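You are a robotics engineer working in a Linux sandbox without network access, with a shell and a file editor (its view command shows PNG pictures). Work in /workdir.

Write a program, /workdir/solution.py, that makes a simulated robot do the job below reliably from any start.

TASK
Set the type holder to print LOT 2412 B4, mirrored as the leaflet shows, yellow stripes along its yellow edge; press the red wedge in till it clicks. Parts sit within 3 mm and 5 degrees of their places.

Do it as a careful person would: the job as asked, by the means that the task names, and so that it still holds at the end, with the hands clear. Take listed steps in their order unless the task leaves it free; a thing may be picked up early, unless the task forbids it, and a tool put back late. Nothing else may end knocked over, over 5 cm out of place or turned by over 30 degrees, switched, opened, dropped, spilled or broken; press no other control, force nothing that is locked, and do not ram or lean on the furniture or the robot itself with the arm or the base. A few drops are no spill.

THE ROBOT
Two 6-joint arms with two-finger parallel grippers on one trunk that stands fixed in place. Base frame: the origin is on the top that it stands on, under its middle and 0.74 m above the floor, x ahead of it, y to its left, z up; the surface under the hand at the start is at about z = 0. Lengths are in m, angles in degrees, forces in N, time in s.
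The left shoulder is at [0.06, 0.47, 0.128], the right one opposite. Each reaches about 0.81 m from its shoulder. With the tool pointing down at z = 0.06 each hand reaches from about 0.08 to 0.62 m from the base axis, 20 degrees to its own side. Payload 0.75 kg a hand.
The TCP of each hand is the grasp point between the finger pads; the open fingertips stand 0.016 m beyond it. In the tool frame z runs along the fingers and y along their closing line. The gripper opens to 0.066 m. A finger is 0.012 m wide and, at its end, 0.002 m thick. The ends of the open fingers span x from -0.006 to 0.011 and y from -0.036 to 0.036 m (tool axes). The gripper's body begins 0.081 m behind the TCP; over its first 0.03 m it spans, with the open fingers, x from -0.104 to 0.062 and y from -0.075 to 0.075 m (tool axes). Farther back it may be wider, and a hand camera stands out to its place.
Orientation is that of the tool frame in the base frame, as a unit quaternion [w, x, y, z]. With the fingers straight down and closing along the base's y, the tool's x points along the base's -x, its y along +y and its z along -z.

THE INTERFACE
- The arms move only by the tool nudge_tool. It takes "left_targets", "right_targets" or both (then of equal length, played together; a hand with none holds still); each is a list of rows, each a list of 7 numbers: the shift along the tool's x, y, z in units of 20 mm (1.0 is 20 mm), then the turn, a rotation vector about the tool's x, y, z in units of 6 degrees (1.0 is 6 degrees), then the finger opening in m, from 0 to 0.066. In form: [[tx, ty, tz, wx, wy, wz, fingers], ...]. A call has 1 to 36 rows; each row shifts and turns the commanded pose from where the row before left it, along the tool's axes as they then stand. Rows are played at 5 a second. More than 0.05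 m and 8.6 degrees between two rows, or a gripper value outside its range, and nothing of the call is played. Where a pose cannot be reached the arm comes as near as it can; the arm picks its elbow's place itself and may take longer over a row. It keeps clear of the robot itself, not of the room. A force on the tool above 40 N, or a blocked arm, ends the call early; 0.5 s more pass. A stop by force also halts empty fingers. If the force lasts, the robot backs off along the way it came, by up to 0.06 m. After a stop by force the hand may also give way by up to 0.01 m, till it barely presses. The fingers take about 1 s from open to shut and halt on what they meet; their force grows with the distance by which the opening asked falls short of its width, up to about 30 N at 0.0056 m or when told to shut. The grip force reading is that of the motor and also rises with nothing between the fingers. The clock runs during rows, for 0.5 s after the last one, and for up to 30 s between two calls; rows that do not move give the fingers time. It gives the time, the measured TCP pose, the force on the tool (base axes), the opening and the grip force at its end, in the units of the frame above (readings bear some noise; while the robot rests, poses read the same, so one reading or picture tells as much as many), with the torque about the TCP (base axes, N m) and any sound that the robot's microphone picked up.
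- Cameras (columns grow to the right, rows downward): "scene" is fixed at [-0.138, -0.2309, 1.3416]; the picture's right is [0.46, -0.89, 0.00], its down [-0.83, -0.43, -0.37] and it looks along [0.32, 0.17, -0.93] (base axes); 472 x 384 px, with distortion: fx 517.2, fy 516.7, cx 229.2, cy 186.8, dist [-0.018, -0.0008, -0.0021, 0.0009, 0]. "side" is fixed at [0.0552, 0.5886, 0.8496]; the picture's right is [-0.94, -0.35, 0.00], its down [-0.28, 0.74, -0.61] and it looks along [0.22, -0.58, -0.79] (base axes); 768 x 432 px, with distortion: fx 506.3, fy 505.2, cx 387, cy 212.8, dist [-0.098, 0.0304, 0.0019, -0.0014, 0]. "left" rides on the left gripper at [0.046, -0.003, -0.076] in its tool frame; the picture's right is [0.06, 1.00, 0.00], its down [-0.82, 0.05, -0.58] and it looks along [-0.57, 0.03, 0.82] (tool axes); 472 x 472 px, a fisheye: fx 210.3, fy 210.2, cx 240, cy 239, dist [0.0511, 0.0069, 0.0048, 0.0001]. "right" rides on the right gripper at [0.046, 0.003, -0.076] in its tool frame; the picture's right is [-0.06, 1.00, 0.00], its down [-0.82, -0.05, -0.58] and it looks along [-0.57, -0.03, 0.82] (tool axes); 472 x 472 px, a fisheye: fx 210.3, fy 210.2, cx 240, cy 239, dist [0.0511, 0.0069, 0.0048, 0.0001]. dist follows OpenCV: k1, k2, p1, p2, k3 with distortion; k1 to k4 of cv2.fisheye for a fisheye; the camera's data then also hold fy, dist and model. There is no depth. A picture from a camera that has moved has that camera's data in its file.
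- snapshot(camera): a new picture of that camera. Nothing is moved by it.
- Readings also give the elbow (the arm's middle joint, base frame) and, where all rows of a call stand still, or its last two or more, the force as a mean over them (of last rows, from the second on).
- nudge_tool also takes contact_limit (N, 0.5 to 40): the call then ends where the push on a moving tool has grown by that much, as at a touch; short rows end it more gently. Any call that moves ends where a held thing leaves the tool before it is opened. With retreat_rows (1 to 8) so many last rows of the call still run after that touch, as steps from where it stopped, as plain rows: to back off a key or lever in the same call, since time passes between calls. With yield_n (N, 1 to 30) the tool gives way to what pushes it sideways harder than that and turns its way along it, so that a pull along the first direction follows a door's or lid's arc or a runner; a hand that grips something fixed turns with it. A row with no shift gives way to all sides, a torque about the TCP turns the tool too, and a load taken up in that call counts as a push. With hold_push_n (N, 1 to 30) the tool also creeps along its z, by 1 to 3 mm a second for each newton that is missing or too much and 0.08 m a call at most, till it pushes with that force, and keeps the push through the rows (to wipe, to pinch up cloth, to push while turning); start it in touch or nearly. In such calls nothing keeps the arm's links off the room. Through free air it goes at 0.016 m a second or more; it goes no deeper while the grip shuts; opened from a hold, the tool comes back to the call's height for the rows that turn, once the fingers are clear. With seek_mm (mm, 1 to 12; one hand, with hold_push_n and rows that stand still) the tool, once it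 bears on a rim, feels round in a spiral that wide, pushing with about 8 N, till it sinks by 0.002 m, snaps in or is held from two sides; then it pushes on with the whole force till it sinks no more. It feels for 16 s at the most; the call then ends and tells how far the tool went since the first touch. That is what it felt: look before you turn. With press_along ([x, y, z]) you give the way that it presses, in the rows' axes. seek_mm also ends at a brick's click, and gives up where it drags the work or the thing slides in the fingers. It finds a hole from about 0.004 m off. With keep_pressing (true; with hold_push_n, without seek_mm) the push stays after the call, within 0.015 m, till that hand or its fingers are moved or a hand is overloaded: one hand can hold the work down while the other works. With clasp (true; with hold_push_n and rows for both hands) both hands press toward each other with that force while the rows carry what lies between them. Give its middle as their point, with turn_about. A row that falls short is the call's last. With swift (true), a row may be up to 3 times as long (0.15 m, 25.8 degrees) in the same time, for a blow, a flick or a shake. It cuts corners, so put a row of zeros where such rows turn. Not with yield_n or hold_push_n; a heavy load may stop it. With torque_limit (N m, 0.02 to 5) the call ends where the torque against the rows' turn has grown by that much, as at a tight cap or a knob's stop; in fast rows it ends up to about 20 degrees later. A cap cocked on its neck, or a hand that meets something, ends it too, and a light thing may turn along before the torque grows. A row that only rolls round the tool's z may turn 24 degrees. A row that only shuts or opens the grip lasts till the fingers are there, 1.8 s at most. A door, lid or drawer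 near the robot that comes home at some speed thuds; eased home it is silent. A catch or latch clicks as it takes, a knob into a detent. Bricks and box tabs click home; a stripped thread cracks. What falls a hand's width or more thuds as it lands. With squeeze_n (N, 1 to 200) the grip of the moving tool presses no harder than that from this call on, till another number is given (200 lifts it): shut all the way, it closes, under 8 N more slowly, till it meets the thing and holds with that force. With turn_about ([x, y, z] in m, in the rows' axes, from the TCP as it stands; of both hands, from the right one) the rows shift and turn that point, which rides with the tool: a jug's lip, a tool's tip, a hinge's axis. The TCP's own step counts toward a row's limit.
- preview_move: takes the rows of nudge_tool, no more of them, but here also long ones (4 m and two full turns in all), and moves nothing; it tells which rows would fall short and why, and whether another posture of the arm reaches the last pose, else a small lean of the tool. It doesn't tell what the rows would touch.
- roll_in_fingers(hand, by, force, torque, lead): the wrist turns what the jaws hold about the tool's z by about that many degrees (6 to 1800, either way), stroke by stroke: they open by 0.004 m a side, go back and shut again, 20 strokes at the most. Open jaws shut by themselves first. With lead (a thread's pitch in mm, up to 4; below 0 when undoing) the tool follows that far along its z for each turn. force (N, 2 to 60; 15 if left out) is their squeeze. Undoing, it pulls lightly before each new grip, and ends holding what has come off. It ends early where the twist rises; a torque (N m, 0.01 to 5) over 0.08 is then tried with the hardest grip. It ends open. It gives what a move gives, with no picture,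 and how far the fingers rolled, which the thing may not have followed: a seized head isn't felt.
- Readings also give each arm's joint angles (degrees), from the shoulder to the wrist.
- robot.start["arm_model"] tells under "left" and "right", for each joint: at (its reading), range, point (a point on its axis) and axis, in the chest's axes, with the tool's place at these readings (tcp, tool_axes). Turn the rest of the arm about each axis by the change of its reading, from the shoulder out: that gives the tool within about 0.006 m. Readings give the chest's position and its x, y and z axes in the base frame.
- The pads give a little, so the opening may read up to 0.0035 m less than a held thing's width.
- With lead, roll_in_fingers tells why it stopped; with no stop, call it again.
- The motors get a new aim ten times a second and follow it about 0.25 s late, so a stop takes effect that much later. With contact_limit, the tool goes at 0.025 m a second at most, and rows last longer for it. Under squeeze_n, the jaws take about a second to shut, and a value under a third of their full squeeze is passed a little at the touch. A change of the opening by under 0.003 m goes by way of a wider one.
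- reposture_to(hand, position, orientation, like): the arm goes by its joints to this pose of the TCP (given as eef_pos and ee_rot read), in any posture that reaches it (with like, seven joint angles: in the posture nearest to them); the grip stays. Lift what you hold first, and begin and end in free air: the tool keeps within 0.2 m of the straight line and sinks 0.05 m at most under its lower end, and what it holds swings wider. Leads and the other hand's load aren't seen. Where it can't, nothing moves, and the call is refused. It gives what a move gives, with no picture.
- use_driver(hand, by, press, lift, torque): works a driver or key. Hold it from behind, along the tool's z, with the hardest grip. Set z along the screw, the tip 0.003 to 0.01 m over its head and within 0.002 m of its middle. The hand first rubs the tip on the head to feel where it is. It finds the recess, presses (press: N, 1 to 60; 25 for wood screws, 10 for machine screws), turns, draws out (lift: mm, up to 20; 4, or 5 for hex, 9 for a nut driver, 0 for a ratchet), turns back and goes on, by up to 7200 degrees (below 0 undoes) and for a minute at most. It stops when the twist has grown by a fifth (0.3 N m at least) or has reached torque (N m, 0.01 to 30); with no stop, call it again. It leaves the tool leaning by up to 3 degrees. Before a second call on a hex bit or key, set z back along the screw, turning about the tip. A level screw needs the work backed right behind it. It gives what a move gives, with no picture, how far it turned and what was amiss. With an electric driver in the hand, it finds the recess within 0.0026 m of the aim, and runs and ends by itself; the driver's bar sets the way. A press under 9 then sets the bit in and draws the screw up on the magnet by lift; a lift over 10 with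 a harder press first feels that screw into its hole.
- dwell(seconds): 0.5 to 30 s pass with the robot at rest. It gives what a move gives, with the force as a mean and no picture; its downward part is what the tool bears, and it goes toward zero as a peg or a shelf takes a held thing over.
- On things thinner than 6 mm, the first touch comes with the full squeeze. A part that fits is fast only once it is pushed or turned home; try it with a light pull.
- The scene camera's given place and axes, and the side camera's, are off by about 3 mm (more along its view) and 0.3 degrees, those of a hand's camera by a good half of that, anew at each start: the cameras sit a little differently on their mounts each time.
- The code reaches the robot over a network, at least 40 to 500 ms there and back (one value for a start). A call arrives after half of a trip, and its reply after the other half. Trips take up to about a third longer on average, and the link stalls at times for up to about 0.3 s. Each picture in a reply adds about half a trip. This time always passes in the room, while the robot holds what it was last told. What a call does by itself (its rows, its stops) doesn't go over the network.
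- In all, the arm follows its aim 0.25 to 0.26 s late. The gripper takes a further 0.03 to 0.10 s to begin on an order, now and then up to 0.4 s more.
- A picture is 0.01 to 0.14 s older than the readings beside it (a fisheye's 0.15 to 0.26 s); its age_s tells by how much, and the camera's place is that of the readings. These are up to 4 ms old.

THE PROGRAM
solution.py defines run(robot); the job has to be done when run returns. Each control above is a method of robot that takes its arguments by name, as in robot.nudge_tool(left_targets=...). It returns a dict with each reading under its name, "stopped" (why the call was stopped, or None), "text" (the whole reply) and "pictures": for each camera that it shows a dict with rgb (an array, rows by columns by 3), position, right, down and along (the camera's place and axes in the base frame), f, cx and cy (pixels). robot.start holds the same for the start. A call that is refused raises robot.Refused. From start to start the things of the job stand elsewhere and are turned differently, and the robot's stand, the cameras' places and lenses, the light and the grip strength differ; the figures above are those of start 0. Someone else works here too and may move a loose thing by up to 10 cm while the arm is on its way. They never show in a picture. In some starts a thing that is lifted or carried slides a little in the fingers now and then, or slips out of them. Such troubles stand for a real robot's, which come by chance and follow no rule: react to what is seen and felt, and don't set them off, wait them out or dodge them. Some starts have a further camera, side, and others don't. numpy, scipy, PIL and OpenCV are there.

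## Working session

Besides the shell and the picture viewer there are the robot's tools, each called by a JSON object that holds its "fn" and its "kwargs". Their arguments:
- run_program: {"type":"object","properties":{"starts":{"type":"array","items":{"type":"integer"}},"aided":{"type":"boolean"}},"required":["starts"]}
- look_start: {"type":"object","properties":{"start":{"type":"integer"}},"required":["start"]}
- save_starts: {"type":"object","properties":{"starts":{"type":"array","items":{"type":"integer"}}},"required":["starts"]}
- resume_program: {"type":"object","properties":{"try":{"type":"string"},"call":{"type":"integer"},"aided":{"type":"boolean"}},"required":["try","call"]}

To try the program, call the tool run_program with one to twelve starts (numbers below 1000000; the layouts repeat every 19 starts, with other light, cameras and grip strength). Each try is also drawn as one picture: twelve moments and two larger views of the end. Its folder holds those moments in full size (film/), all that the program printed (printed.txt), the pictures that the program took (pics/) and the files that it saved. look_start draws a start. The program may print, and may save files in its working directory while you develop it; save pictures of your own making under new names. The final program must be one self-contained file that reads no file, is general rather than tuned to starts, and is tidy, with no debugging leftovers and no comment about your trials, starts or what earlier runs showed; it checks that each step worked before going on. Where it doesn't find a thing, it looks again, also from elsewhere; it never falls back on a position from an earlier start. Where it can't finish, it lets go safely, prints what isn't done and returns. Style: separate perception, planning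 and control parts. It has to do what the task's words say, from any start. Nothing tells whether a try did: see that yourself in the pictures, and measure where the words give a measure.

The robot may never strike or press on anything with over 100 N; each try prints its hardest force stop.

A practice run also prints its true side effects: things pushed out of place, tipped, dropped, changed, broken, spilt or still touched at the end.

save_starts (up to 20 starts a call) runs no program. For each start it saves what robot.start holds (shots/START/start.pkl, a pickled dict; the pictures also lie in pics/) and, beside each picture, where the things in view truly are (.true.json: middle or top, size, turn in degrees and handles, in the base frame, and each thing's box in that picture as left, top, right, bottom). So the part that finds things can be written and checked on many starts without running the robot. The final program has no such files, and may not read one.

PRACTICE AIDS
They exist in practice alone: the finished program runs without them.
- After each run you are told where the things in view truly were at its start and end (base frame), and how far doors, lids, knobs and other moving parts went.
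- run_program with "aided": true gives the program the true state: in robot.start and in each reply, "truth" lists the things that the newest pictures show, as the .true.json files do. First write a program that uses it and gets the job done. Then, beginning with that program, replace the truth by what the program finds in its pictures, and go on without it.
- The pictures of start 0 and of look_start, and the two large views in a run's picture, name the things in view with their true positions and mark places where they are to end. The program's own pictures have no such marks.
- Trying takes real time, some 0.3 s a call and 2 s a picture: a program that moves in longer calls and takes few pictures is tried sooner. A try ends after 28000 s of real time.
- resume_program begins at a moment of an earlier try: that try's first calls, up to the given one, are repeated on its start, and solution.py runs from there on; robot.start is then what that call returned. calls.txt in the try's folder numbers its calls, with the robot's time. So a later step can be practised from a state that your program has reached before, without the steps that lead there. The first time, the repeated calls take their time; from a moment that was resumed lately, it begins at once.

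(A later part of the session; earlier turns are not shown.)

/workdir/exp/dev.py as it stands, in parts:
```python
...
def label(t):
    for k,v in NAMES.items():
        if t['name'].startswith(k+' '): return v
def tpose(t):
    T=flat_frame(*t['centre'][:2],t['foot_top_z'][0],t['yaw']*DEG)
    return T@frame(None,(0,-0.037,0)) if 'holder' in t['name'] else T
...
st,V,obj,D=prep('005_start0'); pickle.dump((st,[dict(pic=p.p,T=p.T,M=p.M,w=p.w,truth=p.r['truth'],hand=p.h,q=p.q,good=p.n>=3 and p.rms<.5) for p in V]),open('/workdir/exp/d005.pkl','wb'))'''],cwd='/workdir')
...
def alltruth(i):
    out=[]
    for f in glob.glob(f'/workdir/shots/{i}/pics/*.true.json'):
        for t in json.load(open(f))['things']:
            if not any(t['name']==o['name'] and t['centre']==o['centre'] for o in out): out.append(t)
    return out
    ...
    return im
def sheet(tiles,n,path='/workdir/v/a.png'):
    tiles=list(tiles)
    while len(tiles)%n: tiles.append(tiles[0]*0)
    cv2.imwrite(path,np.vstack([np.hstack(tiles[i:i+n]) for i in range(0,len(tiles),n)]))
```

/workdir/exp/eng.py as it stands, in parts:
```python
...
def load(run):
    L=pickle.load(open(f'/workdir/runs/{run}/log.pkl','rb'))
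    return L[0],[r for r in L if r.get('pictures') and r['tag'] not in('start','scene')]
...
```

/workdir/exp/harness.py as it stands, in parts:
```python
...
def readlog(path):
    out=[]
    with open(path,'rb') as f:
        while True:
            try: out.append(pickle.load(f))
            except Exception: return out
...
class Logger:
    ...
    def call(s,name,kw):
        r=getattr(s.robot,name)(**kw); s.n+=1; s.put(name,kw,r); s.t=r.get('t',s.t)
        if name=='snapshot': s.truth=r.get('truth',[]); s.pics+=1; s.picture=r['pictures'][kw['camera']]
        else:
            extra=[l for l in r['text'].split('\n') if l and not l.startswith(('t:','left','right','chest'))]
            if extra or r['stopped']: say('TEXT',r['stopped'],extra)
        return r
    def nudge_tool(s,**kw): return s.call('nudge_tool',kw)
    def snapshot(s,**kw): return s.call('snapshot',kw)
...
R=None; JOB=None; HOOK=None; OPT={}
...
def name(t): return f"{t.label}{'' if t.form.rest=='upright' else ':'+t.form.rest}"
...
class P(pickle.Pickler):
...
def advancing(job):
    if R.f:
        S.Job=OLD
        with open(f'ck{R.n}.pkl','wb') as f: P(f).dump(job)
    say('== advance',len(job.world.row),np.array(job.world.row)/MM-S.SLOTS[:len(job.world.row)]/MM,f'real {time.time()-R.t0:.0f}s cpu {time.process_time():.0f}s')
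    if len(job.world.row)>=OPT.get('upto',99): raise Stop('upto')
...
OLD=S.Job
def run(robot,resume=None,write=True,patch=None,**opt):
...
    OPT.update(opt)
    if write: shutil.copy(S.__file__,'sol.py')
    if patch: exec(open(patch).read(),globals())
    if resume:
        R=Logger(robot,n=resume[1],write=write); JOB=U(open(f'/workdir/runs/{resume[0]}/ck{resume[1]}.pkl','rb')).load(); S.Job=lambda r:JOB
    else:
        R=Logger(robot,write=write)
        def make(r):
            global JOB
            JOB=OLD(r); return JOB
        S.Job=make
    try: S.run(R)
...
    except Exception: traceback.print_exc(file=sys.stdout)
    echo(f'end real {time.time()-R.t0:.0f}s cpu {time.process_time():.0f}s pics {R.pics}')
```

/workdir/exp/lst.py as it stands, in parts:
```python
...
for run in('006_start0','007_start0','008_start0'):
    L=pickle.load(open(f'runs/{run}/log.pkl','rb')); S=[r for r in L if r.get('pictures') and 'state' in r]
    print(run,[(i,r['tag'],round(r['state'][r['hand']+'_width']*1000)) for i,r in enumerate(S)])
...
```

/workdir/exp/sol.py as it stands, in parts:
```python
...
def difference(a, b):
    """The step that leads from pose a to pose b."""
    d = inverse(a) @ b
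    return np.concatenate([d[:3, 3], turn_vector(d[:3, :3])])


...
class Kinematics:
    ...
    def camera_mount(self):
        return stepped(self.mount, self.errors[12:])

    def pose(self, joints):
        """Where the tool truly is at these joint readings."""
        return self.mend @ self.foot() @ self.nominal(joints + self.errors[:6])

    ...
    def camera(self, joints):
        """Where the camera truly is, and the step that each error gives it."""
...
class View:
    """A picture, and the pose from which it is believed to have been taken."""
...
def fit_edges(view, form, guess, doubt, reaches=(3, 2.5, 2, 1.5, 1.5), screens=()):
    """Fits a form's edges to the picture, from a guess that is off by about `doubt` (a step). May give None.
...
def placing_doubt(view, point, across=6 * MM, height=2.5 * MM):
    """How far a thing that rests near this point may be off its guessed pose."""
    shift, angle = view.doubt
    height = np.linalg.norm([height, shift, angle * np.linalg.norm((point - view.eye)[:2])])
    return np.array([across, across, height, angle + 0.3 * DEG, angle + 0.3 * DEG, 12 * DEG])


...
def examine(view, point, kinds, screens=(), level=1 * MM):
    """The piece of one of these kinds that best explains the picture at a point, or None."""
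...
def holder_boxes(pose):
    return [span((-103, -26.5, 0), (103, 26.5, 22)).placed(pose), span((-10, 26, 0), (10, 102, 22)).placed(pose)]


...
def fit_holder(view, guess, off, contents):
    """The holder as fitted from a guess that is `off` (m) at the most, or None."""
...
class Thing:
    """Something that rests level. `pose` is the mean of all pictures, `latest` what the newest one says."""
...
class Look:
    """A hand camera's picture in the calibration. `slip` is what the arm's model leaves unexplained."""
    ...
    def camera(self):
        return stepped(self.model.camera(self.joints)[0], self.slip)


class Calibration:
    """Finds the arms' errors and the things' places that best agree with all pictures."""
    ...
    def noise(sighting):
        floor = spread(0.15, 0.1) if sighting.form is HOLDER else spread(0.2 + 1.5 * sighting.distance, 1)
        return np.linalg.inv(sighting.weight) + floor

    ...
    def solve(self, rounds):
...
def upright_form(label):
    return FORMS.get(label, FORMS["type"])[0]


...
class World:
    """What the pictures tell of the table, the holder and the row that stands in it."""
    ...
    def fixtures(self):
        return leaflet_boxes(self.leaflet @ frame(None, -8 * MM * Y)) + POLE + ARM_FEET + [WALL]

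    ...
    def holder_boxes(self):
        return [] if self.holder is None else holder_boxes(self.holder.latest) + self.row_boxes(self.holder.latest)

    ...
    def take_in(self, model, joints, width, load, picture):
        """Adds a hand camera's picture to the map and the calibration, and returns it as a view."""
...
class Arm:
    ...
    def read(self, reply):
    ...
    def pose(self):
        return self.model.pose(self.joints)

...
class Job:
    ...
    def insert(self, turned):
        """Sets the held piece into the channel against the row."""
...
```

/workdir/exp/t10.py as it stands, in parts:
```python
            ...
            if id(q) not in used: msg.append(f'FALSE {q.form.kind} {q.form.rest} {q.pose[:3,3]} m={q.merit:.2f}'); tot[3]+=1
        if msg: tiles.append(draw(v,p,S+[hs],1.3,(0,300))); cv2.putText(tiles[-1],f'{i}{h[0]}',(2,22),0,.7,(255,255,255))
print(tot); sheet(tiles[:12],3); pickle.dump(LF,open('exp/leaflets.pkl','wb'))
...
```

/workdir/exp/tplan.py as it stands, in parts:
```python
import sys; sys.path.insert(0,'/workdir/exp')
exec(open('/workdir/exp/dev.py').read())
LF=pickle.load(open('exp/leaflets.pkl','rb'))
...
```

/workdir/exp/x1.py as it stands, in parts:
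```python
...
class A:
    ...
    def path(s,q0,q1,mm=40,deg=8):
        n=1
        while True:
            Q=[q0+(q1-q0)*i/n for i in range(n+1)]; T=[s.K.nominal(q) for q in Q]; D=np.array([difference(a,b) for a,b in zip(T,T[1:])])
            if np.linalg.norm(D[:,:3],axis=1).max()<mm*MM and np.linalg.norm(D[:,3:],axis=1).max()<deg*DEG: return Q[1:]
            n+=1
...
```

{"fn": "run_program", "kwargs": {"starts": [3,5,10,13], "aided": true}}

```text
start 3: the program ran to its end; ended at 110 s after 44 calls; force stops 0; side effects: none; picture: runs/009_start3/film.png
truly, at the start (base frame, m): type holder middle [0.377, 0.019, 0.011], turned 90.0 degrees; letter l type middle [0.171, -0.05, 0.011], turned 171.0 degrees; letter o type middle [0.276, 0.051, 0.011], turned 99.0 degrees; letter t type middle [0.481, 0.269, 0.011], turned 136.0 degrees; brass space middle [0.441, 0.375, 0.009], turned -110.0 degrees; figure two type middle [0.48, -0.092, 0.011], turned 113.0 degrees; figure four type middle [0.433, -0.359, 0.011], turned 87.0 degrees; figure one type middle [0.377, 0.451, 0.011], turned 43.0 degrees; figure two type middle [0.299, -0.442, 0.011], turned 115.0 degrees; brass space middle [0.218, 0.084, 0.009], turned 176.0 degrees; letter b type middle [0.107, 0.302, 0.011], turned -66.0 degrees; figure four type middle [0.169, -0.125, 0.011], turned 37.0 degrees; lock wedge middle [0.433, -0.313, 0.013], turned 179.0 degrees; figure three type middle [0.281, -0.185, 0.016], turned -90.0 degrees; type case middle [0.312, -0.245, 0.005], turned -90.0 degrees; figure five type middle [0.281, -0.265, 0.016], turned -90.0 degrees
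truly, at the end (base frame, m): type holder middle [0.377, 0.019, 0.011], turned 90.0 degrees; letter l type middle [0.171, -0.05, 0.011], turned 171.0 degrees; letter o type middle [0.276, 0.051, 0.011], turned 99.0 degrees; letter t type middle [0.481, 0.269, 0.011], turned 136.0 degrees; brass space middle [0.441, 0.375, 0.009], turned -110.0 degrees; figure two type middle [0.48, -0.092, 0.011], turned 113.0 degrees; figure four type middle [0.433, -0.359, 0.011], turned 87.0 degrees; figure one type middle [0.377, 0.451, 0.011], turned 43.0 degrees; figure two type middle [0.299, -0.442, 0.011], turned 115.0 degrees; brass space middle [0.218, 0.084, 0.009], turned 176.0 degrees; letter b type middle [0.107, 0.302, 0.011], turned -66.0 degrees; figure four type middle [0.169, -0.125, 0.011], turned 37.0 degrees; lock wedge middle [0.433, -0.313, 0.013], turned 179.0 degrees; leaflet middle [0.627, 0.073, 0.133], turned -89.0 degrees; figure three type middle [0.281, -0.185, 0.016], turned -90.0 degrees; type case middle [0.312, 0.265, 0.005], turned -90.0 degrees
.1 516.4 157.7] d=6.1/0.68 space,None:down
[19 47s] look#9 search l [523.6 104.9 164.5] d=6.2/0.63 2 H[407.6  15.5  -0.   89. ]
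[21 52s] look#10 search l [500.  155.  160.3] d=6.6/0.63 T,space,space:end H[407.7  15.3  -0.   89.1]
[23 57s] look#11 search l [  0.5 262.6 156.1] d=4.8/0.67 B
[25 61s] look#12 search l [282.1 225.7 144.7] d=4.9/0.62 O,7,8,space,T H[407.7  15.6  -0.   89. ]
[28 71s] look#13 view r [407.9  11.6 140.6] d=4.5/0.49 space,2,None:down H[409.3  18.5   0.   89.4]
[30 75s] look#14 view r [435.  -54.2 121.7] d=4.1/0.43 2,None:down,None:down H[409.1  18.6   0.   89.4]
[32 79s] look#15 search r [ 326.5 -417.7  162.2] d=4.6/0.58 2,wedge,L
[34 83s] look#16 search r [ 123.7 -294.5  159.9] d=4.2/0.43 None:down
[36 88s] look#17 search r [ 528.1 -282.4  148.9] d=4.4/0.42 2,wedge,4
[38 92s] look#18 search r [ 242.8 -440.1  162.3] d=4.5/0.45 2,wedge,4
[40 97s] look#19 search r [102.2 -98.  155.1] d=3.7/0.40 space,L,4,None:down,5
[42 103s] look#20 search r [ 509.1 -514.3  164.7] d=4.9/0.45 
[44 110s] look#21 search r [474.4 -89.3 142.4] d=4.1/0.37 2 H[410.9  17.5   0.   89.6]
[44 110s] surveyed 7(343,244,5) 8(280,205,6) space(216,84,0) 2(475,-93,-1) L(167,-49,2) 4(164,-124,2) 1(377,450,2) T(480,266,-0) space(441,373,-1) B(107,303,3) None:down(635,452,2) space:end(364,179,3) None:down(273,51,-1) None:down(274,-186,2) 2(292,-443,1) wedge(427,-315,2) 4(427,-361,-0) 5(279,-268,2) missing ['O'] trays [array([312.5, 217.5,  90. , 120. , 156. ]), array([ 305., -243.,    0.,  165.,  207.])] leaflet [533.3  75.    0.  -91.1] 0.63144404 [array([ 0.6, -0.2, -0.1, -0.7, -1. , -1.6, -0.9,  0.6,  3.6,  0.1,  1.1, -0.1,  1.6,  0.4, -0.3,  0. ,  0. ,  0. ]), array([-1.2,  0.6,  0.5,  2.6,  1.6, -2.8,  0.8, -0.4,  4.6,  0.2, -0.2, -0.2,  1.1,  1.4, -0.6, -0.3,  0. , -0. ])]
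Traceback (most recent call last):
  File "/workdir/exp/harness.py", line 111, in run
    try: S.run(R)
         ~~~~~^^^
  File "/workdir/exp/sol.py", line 1961, in run
    job.work()
    ~~~~~~~~^^
  File "/workdir/exp/sol.py", line 1941, in work
    self.advance()
    ~~~~~~~~~~~~^^
  File "/workdir/exp/harness.py", line 62, in new
    if before: before(self,*a,**k)
               ~~~~~~^^^^^^^^^^^^^
  File "/workdir/exp/harness.py", line 83, in advancing
    with open(f'ck{R.n}.pkl','wb') as f: P(f).dump(job)
                                         ~~~~~~~~~^^^^^
_pickle.PicklingError: Can't pickle <class 'sol.Job'>: it's not the same object as sol.Job
[44 110s] end real 163s cpu 29s pics 21

start 5: the program ran to its end; ended at 109 s after 44 calls; force stops 0; side effects: none; picture: runs/009_start5/film.png
truly, at the start (base frame, m): type holder middle [0.33, 0.008, 0.011], turned -177.0 degrees; letter l type middle [0.087, -0.114, 0.011], turned -138.0 degrees; letter o type middle [0.305, 0.104, 0.011], turned 82.0 degrees; letter t type middle [0.201, 0.315, 0.008], turned 38.0 degrees; brass space middle [0.107, 0.212, 0.009], turned 60.0 degrees; figure two type middle [0.397, -0.277, 0.016], turned 179.0 degrees; figure four type middle [0.386, -0.437, 0.011], turned 166.0 degrees; figure one type middle [0.447, 0.223, 0.011], turned -39.0 degrees; figure two type middle [0.323, -0.358, 0.011], turned -133.0 degrees; brass space middle [0.196, 0.105, 0.009], turned 21.0 degrees; letter b type middle [0.134, 0.06, 0.011], turned 12.0 degrees; figure four type middle [0.401, -0.361, 0.011], turned 145.0 degrees; lock wedge middle [0.134, -0.306, 0.013], turned -175.0 degrees; figure five type middle [0.327, -0.224, 0.016], turned -93.0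 degrees; type case middle [0.359, -0.205, 0.005], turned -93.0 degrees; figure three type middle [0.331, -0.144, 0.016], turned -93.0 degrees
truly, at the end (base frame, m): type holder middle [0.33, 0.008, 0.011], turned -177.0 degrees; letter l type middle [0.087, -0.114, 0.011], turned -138.0 degrees; letter o type middle [0.305, 0.104, 0.011], turned 82.0 degrees; letter t type middle [0.201, 0.315, 0.008], turned 38.0 degrees; brass space middle [0.107, 0.212, 0.009], turned 60.0 degrees; figure two type middle [0.397, -0.277, 0.016], turned 179.0 degrees; figure four type middle [0.386, -0.437, 0.011], turned 166.0 degrees; figure one type middle [0.447, 0.223, 0.011], turned -39.0 degrees; figure two type middle [0.323, -0.358, 0.011], turned -133.0 degrees; brass space middle [0.196, 0.105, 0.009], turned 21.0 degrees; letter b type middle [0.134, 0.06, 0.011], turned 12.0 degrees; figure four type middle [0.401, -0.361, 0.011], turned 145.0 degrees; lock wedge middle [0.134, -0.306, 0.013], turned -175.0 degrees; figure five type middle [0.327, -0.224, 0.016], turned -93.0 degrees; type case middle [0.359, -0.205, 0.005], turned -93.0 degrees; figure three type middle [0.331, -0.144, 0.016], turned -93.0 degrees
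 
[19 45s] look#9 search l [300.4 244.4 147.4] d=7.1/1.17 7,8,O,space,1,None:side H[ 325.2   37.6   -0.  -178.3]
[21 49s] look#10 search l [486.9  60.  140.7] d=12.5/1.17 O H[ 328.2   37.1   -0.  -178.1]
[23 56s] look#11 search l [525.  558.5 154.9] d=9.9/1.20 
[25 63s] look#12 search l [  1.9 300.7 157.1] d=5.5/1.18 space,T:side
[28 72s] forget space:end [244.8 167.1   1.8  93.2]
[28 72s] look#13 view r [327.4  30.9 144.3] d=14.7/2.13  H-missed
[30 77s] look#14 view r [292.1  70.1 119.3] d=5.9/1.05 1,space H[ 334.1   39.4   -0.  -178.5]
[32 83s] look#15 search r [ 355.4 -418.4  159.6] d=5.7/0.69 2,4,4
[34 87s] look#16 search r [ 185.2 -263.4  158.4] d=4.8/0.57 2,4,4,space:end
[36 91s] look#17 search r [ 460.7 -271.7  158.4] d=4.8/0.55 2
[38 95s] look#18 search r [ 227.7 -455.7  160.5] d=5.0/0.55 2,4
[40 99s] look#19 search r [ 528.9 -493.9  156.4] d=5.3/0.58 
[42 105s] forget space:end [ 401.3 -303.2    1.6  170.8]
[42 105s] look#20 search r [ 453.4 -120.1  146.9] d=4.6/0.51 2 H[ 325.2   49.1    0.  -177.5]
[44 108s] forget 5 [ 345.7 -217.3    2.   -89.8]
[44 108s] look#21 search r [ 400.  -291.7  160.8] d=4.6/0.48 2,2,4,wedge
[44 108s] surveyed 7(354,249,6) 8(293,208,6) O(319,108,1) space(209,108,0) 2(328,-362,2) 2(404,-280,6) 4(408,-365,1) 3(348,-138,2) 1(459,229,1) space(119,212,1) L(106,-111,1) B(150,61,1) T:side(213,317,2) space(195,106,3) 4(392,-441,0) wedge(133,-308,2) missing [] trays [array([291.5, 211.5,  90. ,  90. , 126. ]), array([ 332. , -205.5,   90. ,  210. ,   99. ])] leaflet [ 501.8  -45.5    0.  -100.3] 0.6838881 [array([-1.9,  0.7, -1.4,  4.3, -0.3,  2.3,  0.5,  4.8, -1.9, -0.5,  0. ,  0.3,  0.8,  1.7,  0.2, -0.1, -0.1, -0.1]), array([ 0.1,  0. , -0.4, -0.1, -1.9, -1.6, -1.3, -5. ,  4.3,  0.6,  0.9,  0. ,  1.3, -0.1, -0.3,  0.1,  0.2,  0.1])]
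Traceback (most recent call last):
  File "/workdir/exp/harness.py", line 111, in run
    try: S.run(R)
         ~~~~~^^^
  File "/workdir/exp/sol.py", line 1961, in run
    job.work()
    ~~~~~~~~^^
  File "/workdir/exp/sol.py", line 1941, in work
    self.advance()
    ~~~~~~~~~~~~^^
  File "/workdir/exp/harness.py", line 62, in new
    if before: before(self,*a,**k)
               ~~~~~~^^^^^^^^^^^^^
  File "/workdir/exp/harness.py", line 83, in advancing
    with open(f'ck{R.n}.pkl','wb') as f: P(f).dump(job)
                                         ~~~~~~~~~^^^^^
_pickle.PicklingError: Can't pickle <class 'sol.Job'>: it's not the same object as sol.Job
[44 108s] end real 160s cpu 29s pics 21

start 10: the program ran to its end; ended at 80 s after 32 calls; force stops 0; side effects: none; picture: runs/009_start10/film.png
truly, at the start (base frame, m): type holder middle [0.264, -0.003, 0.011], turned -7.0 degrees; letter l type middle [0.45, 0.098, 0.011], turned 75.0 degrees; letter o type middle [0.172, 0.229, 0.011], turned -113.0 degrees; letter t type middle [0.069, 0.312, 0.011], turned -74.0 degrees; brass space middle [0.527, 0.197, 0.009], turned -35.0 degrees; figure two type middle [0.455, -0.001, 0.011], turned -174.0 degrees; figure four type middle [0.412, -0.377, 0.011], turned 104.0 degrees; figure one type middle [0.37, 0.293, 0.016], turned -19.0 degrees; figure two type middle [0.412, -0.072, 0.011], turned -53.0 degrees; brass space middle [0.195, 0.29, 0.009], turned -16.0 degrees; letter b type middle [0.278, 0.113, 0.011], turned 6.0 degrees; figure four type middle [0.394, 0.103, 0.011], turned -60.0 degrees; lock wedge middle [0.427, -0.17, 0.013], turned -177.0 degrees; figure three type middle [0.281, -0.185, 0.016], turned -90.0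 degrees; type case middle [0.312, -0.245, 0.005], turned -90.0 degrees; figure five type middle [0.281, -0.265, 0.016], turned -90.0 degrees
truly, at the end (base frame, m): type holder middle [0.264, -0.003, 0.011], turned -7.0 degrees; letter l type middle [0.45, 0.098, 0.011], turned 75.0 degrees; letter o type middle [0.172, 0.229, 0.011], turned -113.0 degrees; letter t type middle [0.069, 0.312, 0.011], turned -74.0 degrees; brass space middle [0.527, 0.197, 0.009], turned -35.0 degrees; figure two type middle [0.455, -0.001, 0.011], turned -174.0 degrees; figure four type middle [0.412, -0.377, 0.011], turned 104.0 degrees; figure one type middle [0.37, 0.293, 0.016], turned -19.0 degrees; figure two type middle [0.412, -0.072, 0.011], turned -53.0 degrees; brass space middle [0.195, 0.29, 0.009], turned -16.0 degrees; letter b type middle [0.278, 0.113, 0.011], turned 6.0 degrees; figure four type middle [0.394, 0.103, 0.011], turned -60.0 degrees; lock wedge middle [0.427, -0.17, 0.013], turned -177.0 degrees; figure five type middle [0.281, -0.265, 0.016], turned -90.0 degrees; type case middle [0.312, -0.245, 0.005], turned -90.0 degrees; type case middle [0.314, 0.275, 0.005], turned -90.0 degrees
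 -8.4]
[5 16s] look#2 view l [189.3   3.8 116.5] d=6.1/0.69 O,B,space,None:side H[252.  -43.7   0.   -8.7]
[7 23s] look#3 search l [329.7 392.  153.8] d=5.4/0.74 7,1,space
[9 27s] look#4 search l [139.8 291.3 167.2] d=4.6/0.58 7,O,8,space,1,T,space
[11 31s] look#5 search l [443.9 206.2 149.4] d=5.2/0.60 4,L,2,space
[13 35s] look#6 search l [518.1 503.7 156. ] d=6.0/0.68 
[15 38s] look#7 search l [241.7 436.3 166.6] d=4.8/0.61 7,O,space,1
[17 43s] look#8 search l [128.5 101.4 151.5] d=5.0/0.57 O,B,space,T H[248.8 -42.7   0.   -7.9]
[19 48s] look#9 search l [470.9  35.  162.3] d=5.7/0.57 2,wedge,2
[21 51s] look#10 search l [249.1 175.2 153. ] d=4.7/0.56 4,O,8,B,L H[249.6 -43.5   0.   -8. ]
[23 55s] look#11 search l [493.2  60.7 146. ] d=6.1/0.56 2,2,space H[249.7 -43.8   0.   -7.8]
[25 61s] look#12 search l [ -1.5 281.6 156.3] d=4.6/0.57 O,space,T
[28 70s] look#13 view r [271.6 -11.8 138.3] d=4.2/0.46 4,8,B,2,wedge,L H[258.3 -39.1   0.   -6.2]
[30 74s] look#14 view r [273.2  36.9 119.8] d=4.0/0.41 4,8,L,space,space,B H[255.6 -39.1   0.   -5.6]
[32 80s] look#15 search r [ 342.6 -453.2  162.5] d=5.2/0.63 4
[32 80s] surveyed 4(395,106,-0) 7(343,257,5) O(170,229,1) 8(282,217,5) 2(414,-68,0) wedge(430,-166,1) L(450,101,0) 2(456,3,-0) 5(286,-264,2) space(193,290,0) None:side(285,-188,2) 1(369,295,5) space(362,375,1) T(66,311,1) space(301,199,2) space(525,201,-0) B(281,112,2) 4(422,-378,1) missing [] trays [array([306.5, 271.5,  90. , 204. , 156. ]), array([ 342.5, -219. ,   90. ,  159. ,  234. ])] leaflet [501.3 -81.7   0.  -94.6] 0.70896804 [array([-1.1, -0. , -0.2,  1.8,  1.7, -1.2,  0.7,  0.2,  2.9,  0.3,  0.3,  0.2,  2.3,  2. , -3.2,  0. ,  0.1,  0.1]), array([ 0.4,  0.5, -0.9, -1.7, -1.3, -1.4, -1. , -1. , -1.6, -0.6, -0.2,  0.1,  0.6,  0.4,  0.6, -0.1, -0.2, -0.2])]
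Traceback (most recent call last):
  File "/workdir/exp/harness.py", line 111, in run
    try: S.run(R)
         ~~~~~^^^
  File "/workdir/exp/sol.py", line 1961, in run
    job.work()
    ~~~~~~~~^^
  File "/workdir/exp/sol.py", line 1941, in work
    self.advance()
    ~~~~~~~~~~~~^^
  File "/workdir/exp/harness.py", line 62, in new
    if before: before(self,*a,**k)
               ~~~~~~^^^^^^^^^^^^^
  File "/workdir/exp/harness.py", line 83, in advancing
    with open(f'ck{R.n}.pkl','wb') as f: P(f).dump(job)
                                         ~~~~~~~~~^^^^^
_pickle.PicklingError: Can't pickle <class 'sol.Job'>: it's not the same object as sol.Job
[32 80s] end real 122s cpu 24s pics 15

start 13: the program ran to its end; ended at 405 s after 145 calls; force stops 0; side effects: none; picture: runs/009_start13/film.png
truly, at the start (base frame, m): type holder middle [0.188, -0.054, 0.011], turned 173.0 degrees; letter l type middle [0.445, -0.231, 0.008], turned -174.0 degrees; letter o type middle [0.192, 0.084, 0.011], turned 173.0 degrees; letter t type middle [0.19, 0.13, 0.011], turned -116.0 degrees; brass space middle [0.434, -0.13, 0.009], turned 7.0 degrees; figure two type middle [0.23, -0.519, 0.011], turned 102.0 degrees; figure four type middle [0.376, -0.157, 0.011], turned 155.0 degrees; figure one type middle [0.314, 0.329, 0.011], turned 110.0 degrees; figure two type middle [0.379, -0.377, 0.016], turned -130.0 degrees; brass space middle [0.196, 0.211, 0.009], turned 174.0 degrees; letter b type middle [0.433, 0.143, 0.011], turned 107.0 degrees; figure four type middle [0.36, -0.09, 0.011], turned 153.0 degrees; lock wedge middle [0.187, -0.309, 0.013], turned -50.0 degrees; figure seven type middle [0.343, 0.145, 0.016], turned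 -90.0 degrees; figure eight type middle [0.281, 0.105, 0.016], turned -90.0 degrees; type case middle [0.312, 0.165, 0.005], turned -90.0 degrees
truly, at the end (base frame, m): type holder middle [0.188, -0.054, 0.011], turned 173.0 degrees; letter l type middle [0.445, -0.231, 0.008], turned -174.0 degrees; letter o type middle [0.192, 0.084, 0.011], turned 173.0 degrees; letter t type middle [0.19, 0.13, 0.011], turned -116.0 degrees; brass space middle [0.434, -0.13, 0.009], turned 7.0 degrees; figure two type middle [0.23, -0.519, 0.011], turned 102.0 degrees; figure four type middle [0.376, -0.157, 0.011], turned 155.0 degrees; figure one type middle [0.314, 0.329, 0.011], turned 110.0 degrees; figure two type middle [0.379, -0.377, 0.016], turned -130.0 degrees; brass space middle [0.196, 0.211, 0.009], turned 174.0 degrees; letter b type middle [0.433, 0.143, 0.011], turned 107.0 degrees; figure four type middle [0.36, -0.09, 0.011], turned 153.0 degrees; lock wedge middle [0.187, -0.309, 0.013], turned -50.0 degrees; leaflet middle [0.569, -0.15, 0.133], turned -89.0 degrees; figure three type middle [0.313, -0.239, 0.016], turned -90.0 degrees; type case middle [0.344, -0.299, 0.005], turned -90.0 degrees
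[121 330s] look#58 search r [ 474.3 -179.5  159.5] d=4.2/0.32 4,3,space,4,None:side
[123 338s] look#59 search r [ 469.7 -366.9  155.5] d=4.2/0.33 None:side
[125 345s] look#60 search r [ 404.  -180.7  128.7] d=4.0/0.32 4,space,4,None:side H[192.7 -18.7   0.  173.5]
[127 350s] look#61 search r [ 469.9 -278.3  146.3] d=4.2/0.32 None:side,space
[129 355s] look#62 search r [ 376.5 -270.4  125.2] d=4.0/0.32 3,space,5,wedge,space:side
[131 363s] look#63 search r [ 265.2 -470.4  161.1] d=4.1/0.33 2,5,2
[133 367s] forget space [ 415.7 -357.2    2.3   -1.2]
[133 367s] look#64 search r [ 472.2 -404.7  132. ] d=4.3/0.33 2
[135 373s] forget space:side [ 283.9 -325.5    1.7  110.9]
[135 373s] look#65 search r [ 333.5 -330.5  165.8] d=4.0/0.32 4,3,2,5,None:side
[137 379s] look#66 search r [ 193.1 -359.   160.2] d=3.9/0.32 3,5,2,space
[139 386s] look#67 search r [ 493.5 -295.2  160.6] d=4.1/0.32 space
[141 391s] look#68 search r [ 431.1 -297.5  150.5] d=4.1/0.32 space,2,5,None:side
[143 396s] look#69 search r [ 473.4 -280.   158.4] d=4.3/0.32 3,space,5
[145 405s] look#70 search r [ 485.3 -150.2  149.3] d=3.9/0.32 space,None:side
[145 405s] surveyed 7(342,144,4) T(190,128,-1) O(192,83,-1) 8(280,104,4) space(196,209,-3) 4(375,-158,1) 3(312,-240,6) B(433,142,-2) 1(313,328,-1) space(433,-130,0) 4(360,-90,0) 2(378,-377,7) 5(312,-320,6) 2(229,-520,4) None:side(443,-232,1) space(192,-316,1) missing ['L', 'wedge'] trays [array([314., 156.,  90., 207., 153.]), array([ 342.5, -300. ,   90. ,  201. ,  150. ])] leaflet [ 473.3 -150.     0.   -88.9] 0.70583993 [array([-0.4,  0.2,  0.1,  1.5,  0. ,  1.7, -0.1,  0.3, -0.6, -0.4, -0.1,  0.1,  1.7, -0. , -0.9, -0.1,  0.1,  0. ]), array([ 0.1,  0.3, -0.7, -0.4,  1.2,  1.1, -0.1,  0.5,  0.4, -0.2,  0.1,  0. ,  2.5, -0.1, -2.5, -0. , -0.1, -0.1])]
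Traceback (most recent call last):
  File "/workdir/exp/harness.py", line 111, in run
    try: S.run(R)
         ~~~~~^^^
  File "/workdir/exp/sol.py", line 1961, in run
    job.work()
    ~~~~~~~~^^
  File "/workdir/exp/sol.py", line 1941, in work
    self.advance()
    ~~~~~~~~~~~~^^
  File "/workdir/exp/harness.py", line 62, in new
    if before: before(self,*a,**k)
               ~~~~~~^^^^^^^^^^^^^
  File "/workdir/exp/harness.py", line 83, in advancing
    with open(f'ck{R.n}.pkl','wb') as f: P(f).dump(job)
                                         ~~~~~~~~~^^^^^
_pickle.PicklingError: Can't pickle <class 'sol.Job'>: it's not the same object as sol.Job
[145 405s] end real 560s cpu 98s pics 70
```

```bash
cd /workdir; ls runs
```

```text
002_start5
003_start0
004_start0
005_start0
006_start0
007_start0
008_start0
009_start10
009_start13
009_start3
009_start5
```

```bash
cd /workdir; for d in runs/009*; do echo $d $(stat -c '%y' $d/sol.py $d/log.pkl $d/film.png | cut -c12-19); done; du -sh runs/009*
python3 - <<'E'
def sub(f,a,b,n=1):
    s=open(f).read(); assert a in s,(f,a); open(f,'w').write(s.replace(a,b,n))
f='/workdir/exp/harness.py'
sub(f,"def say(*a): print(f'[{R.n} {R.t:.0f}s]',*a,flush=True)","OUT=sys.stdout\ndef say(*a): print(f'[{R.n} {R.t:.0f}s]',*a,flush=True,file=OUT)\ndef echo(*a):\n    say('PRINT',*a)\n    if OUT is not sys.stdout: print(f'[{R.n}]',*a)\nS.print=echo")
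sub(f,"        with open(f'ck{R.n}.pkl','wb') as f: P(f).dump(job)","        S.Job=OLD\n        with open(f'ck{R.n}.pkl','wb') as f: P(f).dump(job)")
sub(f,"    global R,JOB\n","    global R,JOB,OUT\n    if write: OUT=open('trace.txt','w')\n")
sub(f,"    except Stop as e: say('STOP',e)","    except Stop as e: echo('STOP',e)")
sub(f,"    say(f'end real","    echo(f'end real")
E
cat > exp/sv.py <<'E'
# contact sheet of a run's pictures: sv.py RUN look numbers...
import sys; sys.path.insert(0,'/workdir/exp')
from harness import readlog
import cv2,numpy as np
L=readlog(f'/workdir/runs/{sys.argv[1]}/log.pkl'); P=[(k['camera'],r) for n,k,r in L if n=='snapshot']; T=[]
for i in map(int,sys.argv[2:]):
    h,r=P[i-1]; im=cv2.resize(r['pictures'][h]['rgb'][:300,:,::-1],None,fx=1.4,fy=1.4,interpolation=cv2.INTER_CUBIC); cv2.putText(im,f'{i}{h[0]}',(3,20),0,.7,(0,255,0),2); T.append(im)
while len(T)%2: T.append(T[0]*0)
cv2.imwrite('/workdir/v/a.png',np.vstack([np.hstack(T[i:i+2]) for i in range(0,len(T),2)]))
E
python3 exp/sv.py 009_start3 1 13 16 19; cp v/a.png v/b.png; python3 exp/sv.py 009_start13 62 65 66 70
```

```text
runs/009_start10 00:04:52 00:06:50 00:00:00
runs/009_start13 00:04:52 00:13:57 00:00:00
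runs/009_start3 00:04:52 00:07:29 00:00:00
runs/009_start5 00:04:52 00:07:28 00:00:00
23M	runs/009_start10
76M	runs/009_start13
28M	runs/009_start3
29M	runs/009_start5
```

View /workdir/v/b.png

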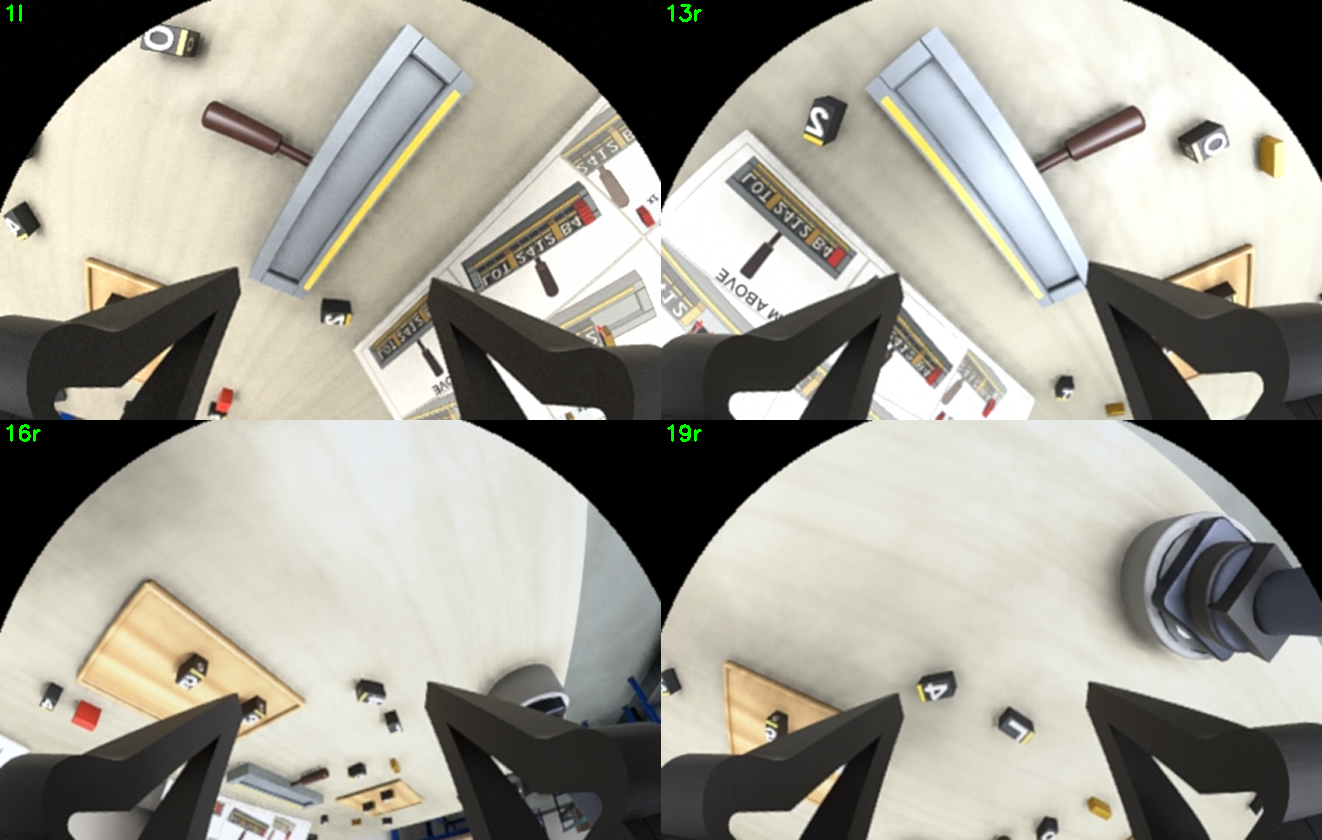

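View /workdir/v/a.png

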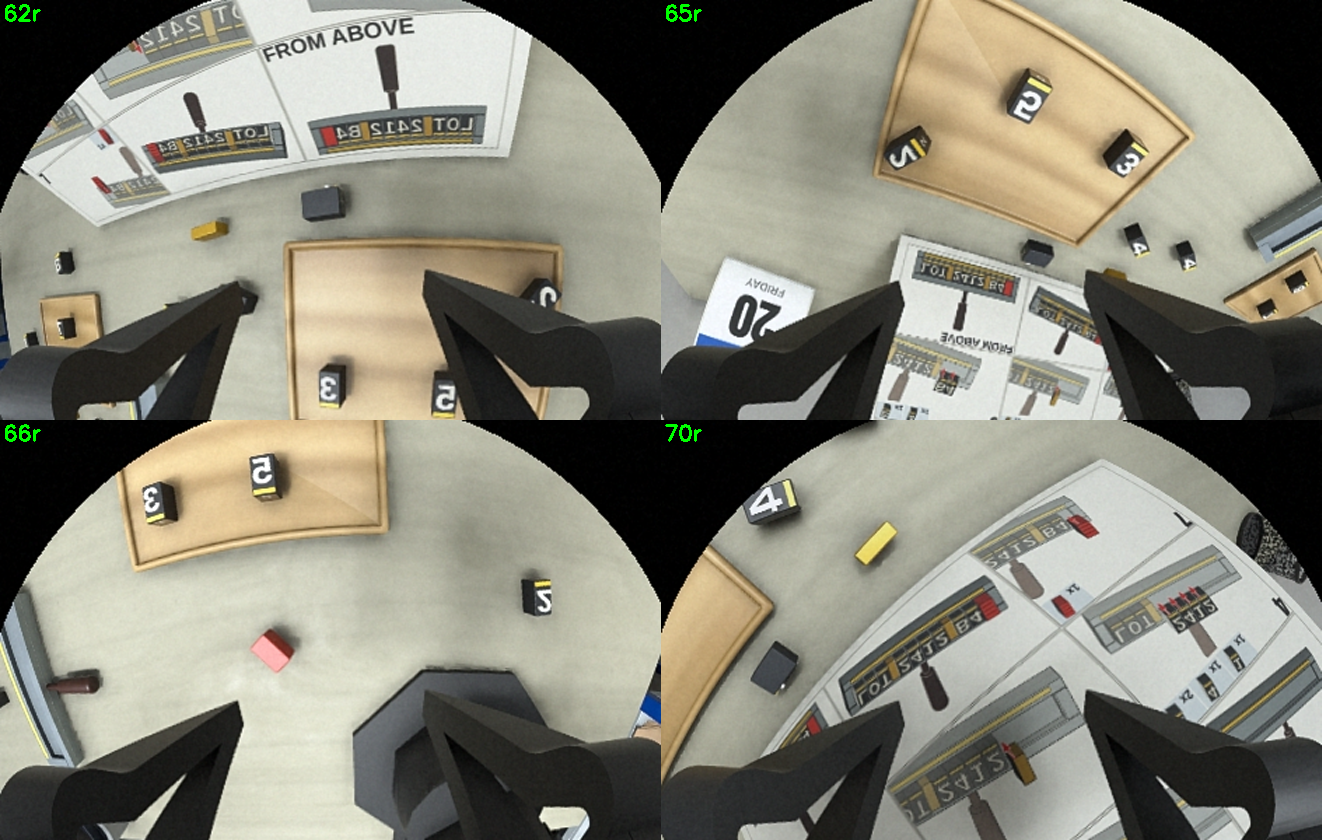

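```bash
cd /workdir; cat > exp/mkset.py <<'E'
# truth-calibrated picture set from an aided run whose things did not move: mkset.py RUN...
import sys; sys.path.insert(0,'/workdir/exp')
exec(open('/workdir/exp/dev.py').read())
def readlog(path):
    out=[]
    with open(path,'rb') as f:
        while True:
            try: out.append(pickle.load(f))
            except Exception: return out
def tform(t): return HOLDER if 'holder' in t['name'] else FORMS['type'][1] if t['tilt']>45 else upright_form(label(t))
for run in sys.argv[1:]:
    L=readlog(f'runs/{run}/log.pkl'); st=L[0][2]; arms={h:Arm(type('R',(),dict(start=st)),h) for h in('left','right')}; D=[]
    for n,k,r in L[1:]:
        if n=='nudge_tool':
            for a in arms.values(): a.read(r)
        else: h=k['camera']; D.append(dict(pic=r['pictures'][h],hand=h,q=arms[h].joints,w=arms[h].width,truth=r['truth']))
    ALL=list({(t['name'],tuple(t['centre'])):t for t in st['truth']+[t for d in D for t in d['truth']]+alltruth(int(run.split('start')[1])%19)}.values())
    TH=[]
    for t in ALL:
        if label(t) or 'holder' in t['name']: T=tpose(t); TH.append((t,Thing(tform(t),T,T,np.array([.3*MM,.3*MM,.1*MM,.3*DEG]),T)))
    H=[th for t,th in TH if th.form is HOLDER][0]; models=[a.model for a in arms.values()]
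    w=World(st,models)
    for d in D[:24]: w.take_in(arms[d['hand']].model,d['q'],d['w'],None,d['pic'])
    for it in range(4):
        cal=Calibration(models); cal.looks=[]; LK=[]
        for d in D:
            m=arms[d['hand']].model; lk=Look(m,d['q']); v=View(d['pic'],lk.camera(),(2*MM,.3*DEG),m.camera_mount(),d['w']); v.screens=w.fixtures(); LK.append(lk)
            for t,th in TH:
                if np.linalg.norm(th.pose[:3,3]-v.eye)>.33: continue
                if th is H: s=fit_holder(v,th.pose,(12,5,2,2)[it]*MM,lambda p:[])
                elif it==0:
                    s=examine(v,th.pose[:3,3]+.012*Z,[th.form.kind],holder_boxes(H.pose))
                    if s and (s.form is not th.form or s.merit<.95 or abs(difference(th.pose,s.pose)[5])>.3): s=None
                else: s=fit_edges(v,th.form,th.pose,placing_doubt(v,th.pose[:3,3],3*MM),screens=holder_boxes(H.pose))
                if s and s.support>.55 and s.shown>.5: lk.ties.append([th,s.seen,np.linalg.inv(cal.noise(s)),True])
            if lk.ties: cal.looks.append(lk)
        cal.solve(5)
        print(run,it,sum(len(l.ties) for l in LK),np.std([l.slip for l in cal.looks],0)/np.repeat([MM,DEG],3))
    for m in models: print(m.errors/np.r_[[DEG]*6,[MM]*3,[DEG]*3,[MM]*3,[DEG]*3])
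    for d,lk in zip(D,LK): d.update(T=lk.camera(),M=lk.model.camera_mount(),n=len(lk.ties))
    pickle.dump(dict(D=D,ALL=ALL,leaflet=w.leaflet,errors={h:a.model.errors for h,a in arms.items()},start=st),open(f'exp/set_{run}.pkl','wb'))
E
(python3 exp/mkset.py 009_start3 009_start5 009_start10 > v/p1.txt 2>&1 & python3 exp/mkset.py 009_start13 > v/p2.txt 2>&1; wait); cat v/p1.txt v/p2.txt; grep look runs/009_start5/printed.txt | head -14 | cut -c1-150
```

```text
009_start3 0 33 [0.1  0.1  0.13 0.03 0.03 0.04]
009_start3 1 59 [0.11 0.12 0.16 0.04 0.04 0.04]
009_start3 2 59 [0.11 0.13 0.16 0.04 0.04 0.04]
009_start3 3 59 [0.11 0.13 0.17 0.04 0.04 0.04]
[ 0.05 -0.44  0.21 -0.59 -1.27 -1.56 -2.97 -1.62  2.08  0.36  0.69 -0.01  1.48 -0.57 -0.9  -0.21  0.06  0.04]
[-0.85  0.47  0.61  2.67  1.6  -2.92  8.29 -1.57  5.02  0.06 -0.19 -0.14  1.49  1.5   0.06 -0.08 -0.08 -0.12]
009_start5 0 31 [0.07 0.08 0.1  0.04 0.03 0.02]
009_start5 1 61 [0.06 0.13 0.18 0.04 0.03 0.05]
009_start5 2 60 [0.06 0.14 0.18 0.04 0.03 0.05]
009_start5 3 60 [0.07 0.13 0.18 0.04 0.03 0.05]
[-1.03 -0.04 -1.15  4.33 -0.44  2.32 -7.26  5.1  -4.53 -0.49  0.28  0.16  1.46  1.66  0.31 -0.05 -0.12 -0.14]
[ 0.25  0.17  0.89 -0.21 -3.11 -1.31 -5.96 -0.9   5.52 -0.09  0.07  0.04  2.42  0.07 -0.26 -0.12  0.07 -0.  ]
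009_start10 0 37 [0.07 0.07 0.09 0.02 0.02 0.02]
009_start10 1 53 [0.06 0.09 0.11 0.03 0.02 0.03]
009_start10 2 53 [0.05 0.1  0.12 0.03 0.03 0.03]
009_start10 3 53 [0.06 0.1  0.12 0.03 0.03 0.03]
[-0.48 -0.05  0.18  1.75  1.36 -1.18  4.53  0.97  3.08  0.23 -0.04  0.08  2.54  1.58 -2.98 -0.02  0.1   0.05]
[ 0.76 -0.04  0.49 -2.38 -1.8   0.13 -2.44  0.92 -2.99 -0.17 -0.35  0.12  1.18  0.46  0.62 -0.2  -0.06 -0.06]
009_start13 0 135 [0.06 0.07 0.05 0.03 0.02 0.02]
009_start13 1 260 [0.06 0.07 0.07 0.03 0.03 0.03]
009_start13 2 259 [0.06 0.07 0.07 0.03 0.03 0.03]
009_start13 3 259 [0.06 0.07 0.07 0.03 0.03 0.03]
[-0.41  0.04  0.06  1.48  0.06  1.71 -0.25  1.43  1.88  0.09 -0.34  0.07  1.33  0.28 -0.22  0.06  0.16  0.07]
[ 0.12  0.23 -0.68 -0.45  1.16  1.04  0.83  0.29 -1.22  0.23  0.21  0.02  2.32 -0.63 -2.35 -0.09 -0.05 -0.06]
[3 10s] look#1 view l [334.5  78.3 150. ] d=11.4/1.83 8,O,space,1,space:end H[330.2  45.4  -0.  179.9]
[5 14s] look#2 view l [317.4 -38.2 112. ] d=12.0/1.35 O,3,5 H[ 332.1   33.9    0.  -179.3]
[7 19s] look#3 search l [327.  415.9 160.9] d=6.8/1.31 7,L
[9 23s] look#4 search l [149.3 280.  163.8] d=5.7/1.23 8,space,space,None:down
[11 27s] look#5 search l [510.  328.8 155.9] d=9.7/1.26 1
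[13 30s] look#6 search l [242.  460.8 163.5] d=6.1/1.28 
[15 36s] look#7 search l [129.2  40.8 153.1] d=9.7/1.19 O,space,space,L,B H[ 327.2   36.5    0.  -178.1]
[17 41s] look#8 search l [504.2  48.4 161.6] d=11.5/1.19 
[19 45s] look#9 search l [300.4 244.4 147.4] d=7.1/1.17 7,8,O,space,1,None:side H[ 325.2   37.6   -0.  -178.3]
[21 49s] look#10 search l [486.9  60.  140.7] d=12.5/1.17 O H[ 328.2   37.1   -0.  -178.1]
[23 56s] look#11 search l [525.  558.5 154.9] d=9.9/1.20 
[25 63s] look#12 search l [  1.9 300.7 157.1] d=5.5/1.18 space,T:side
[28 72s] look#13 view r [327.4  30.9 144.3] d=14.7/2.13  H-missed
[30 77s] look#14 view r [292.1  70.1 119.3] d=5.9/1.05 1,space H[ 334.1   39.4   -0.  -178.5]
```

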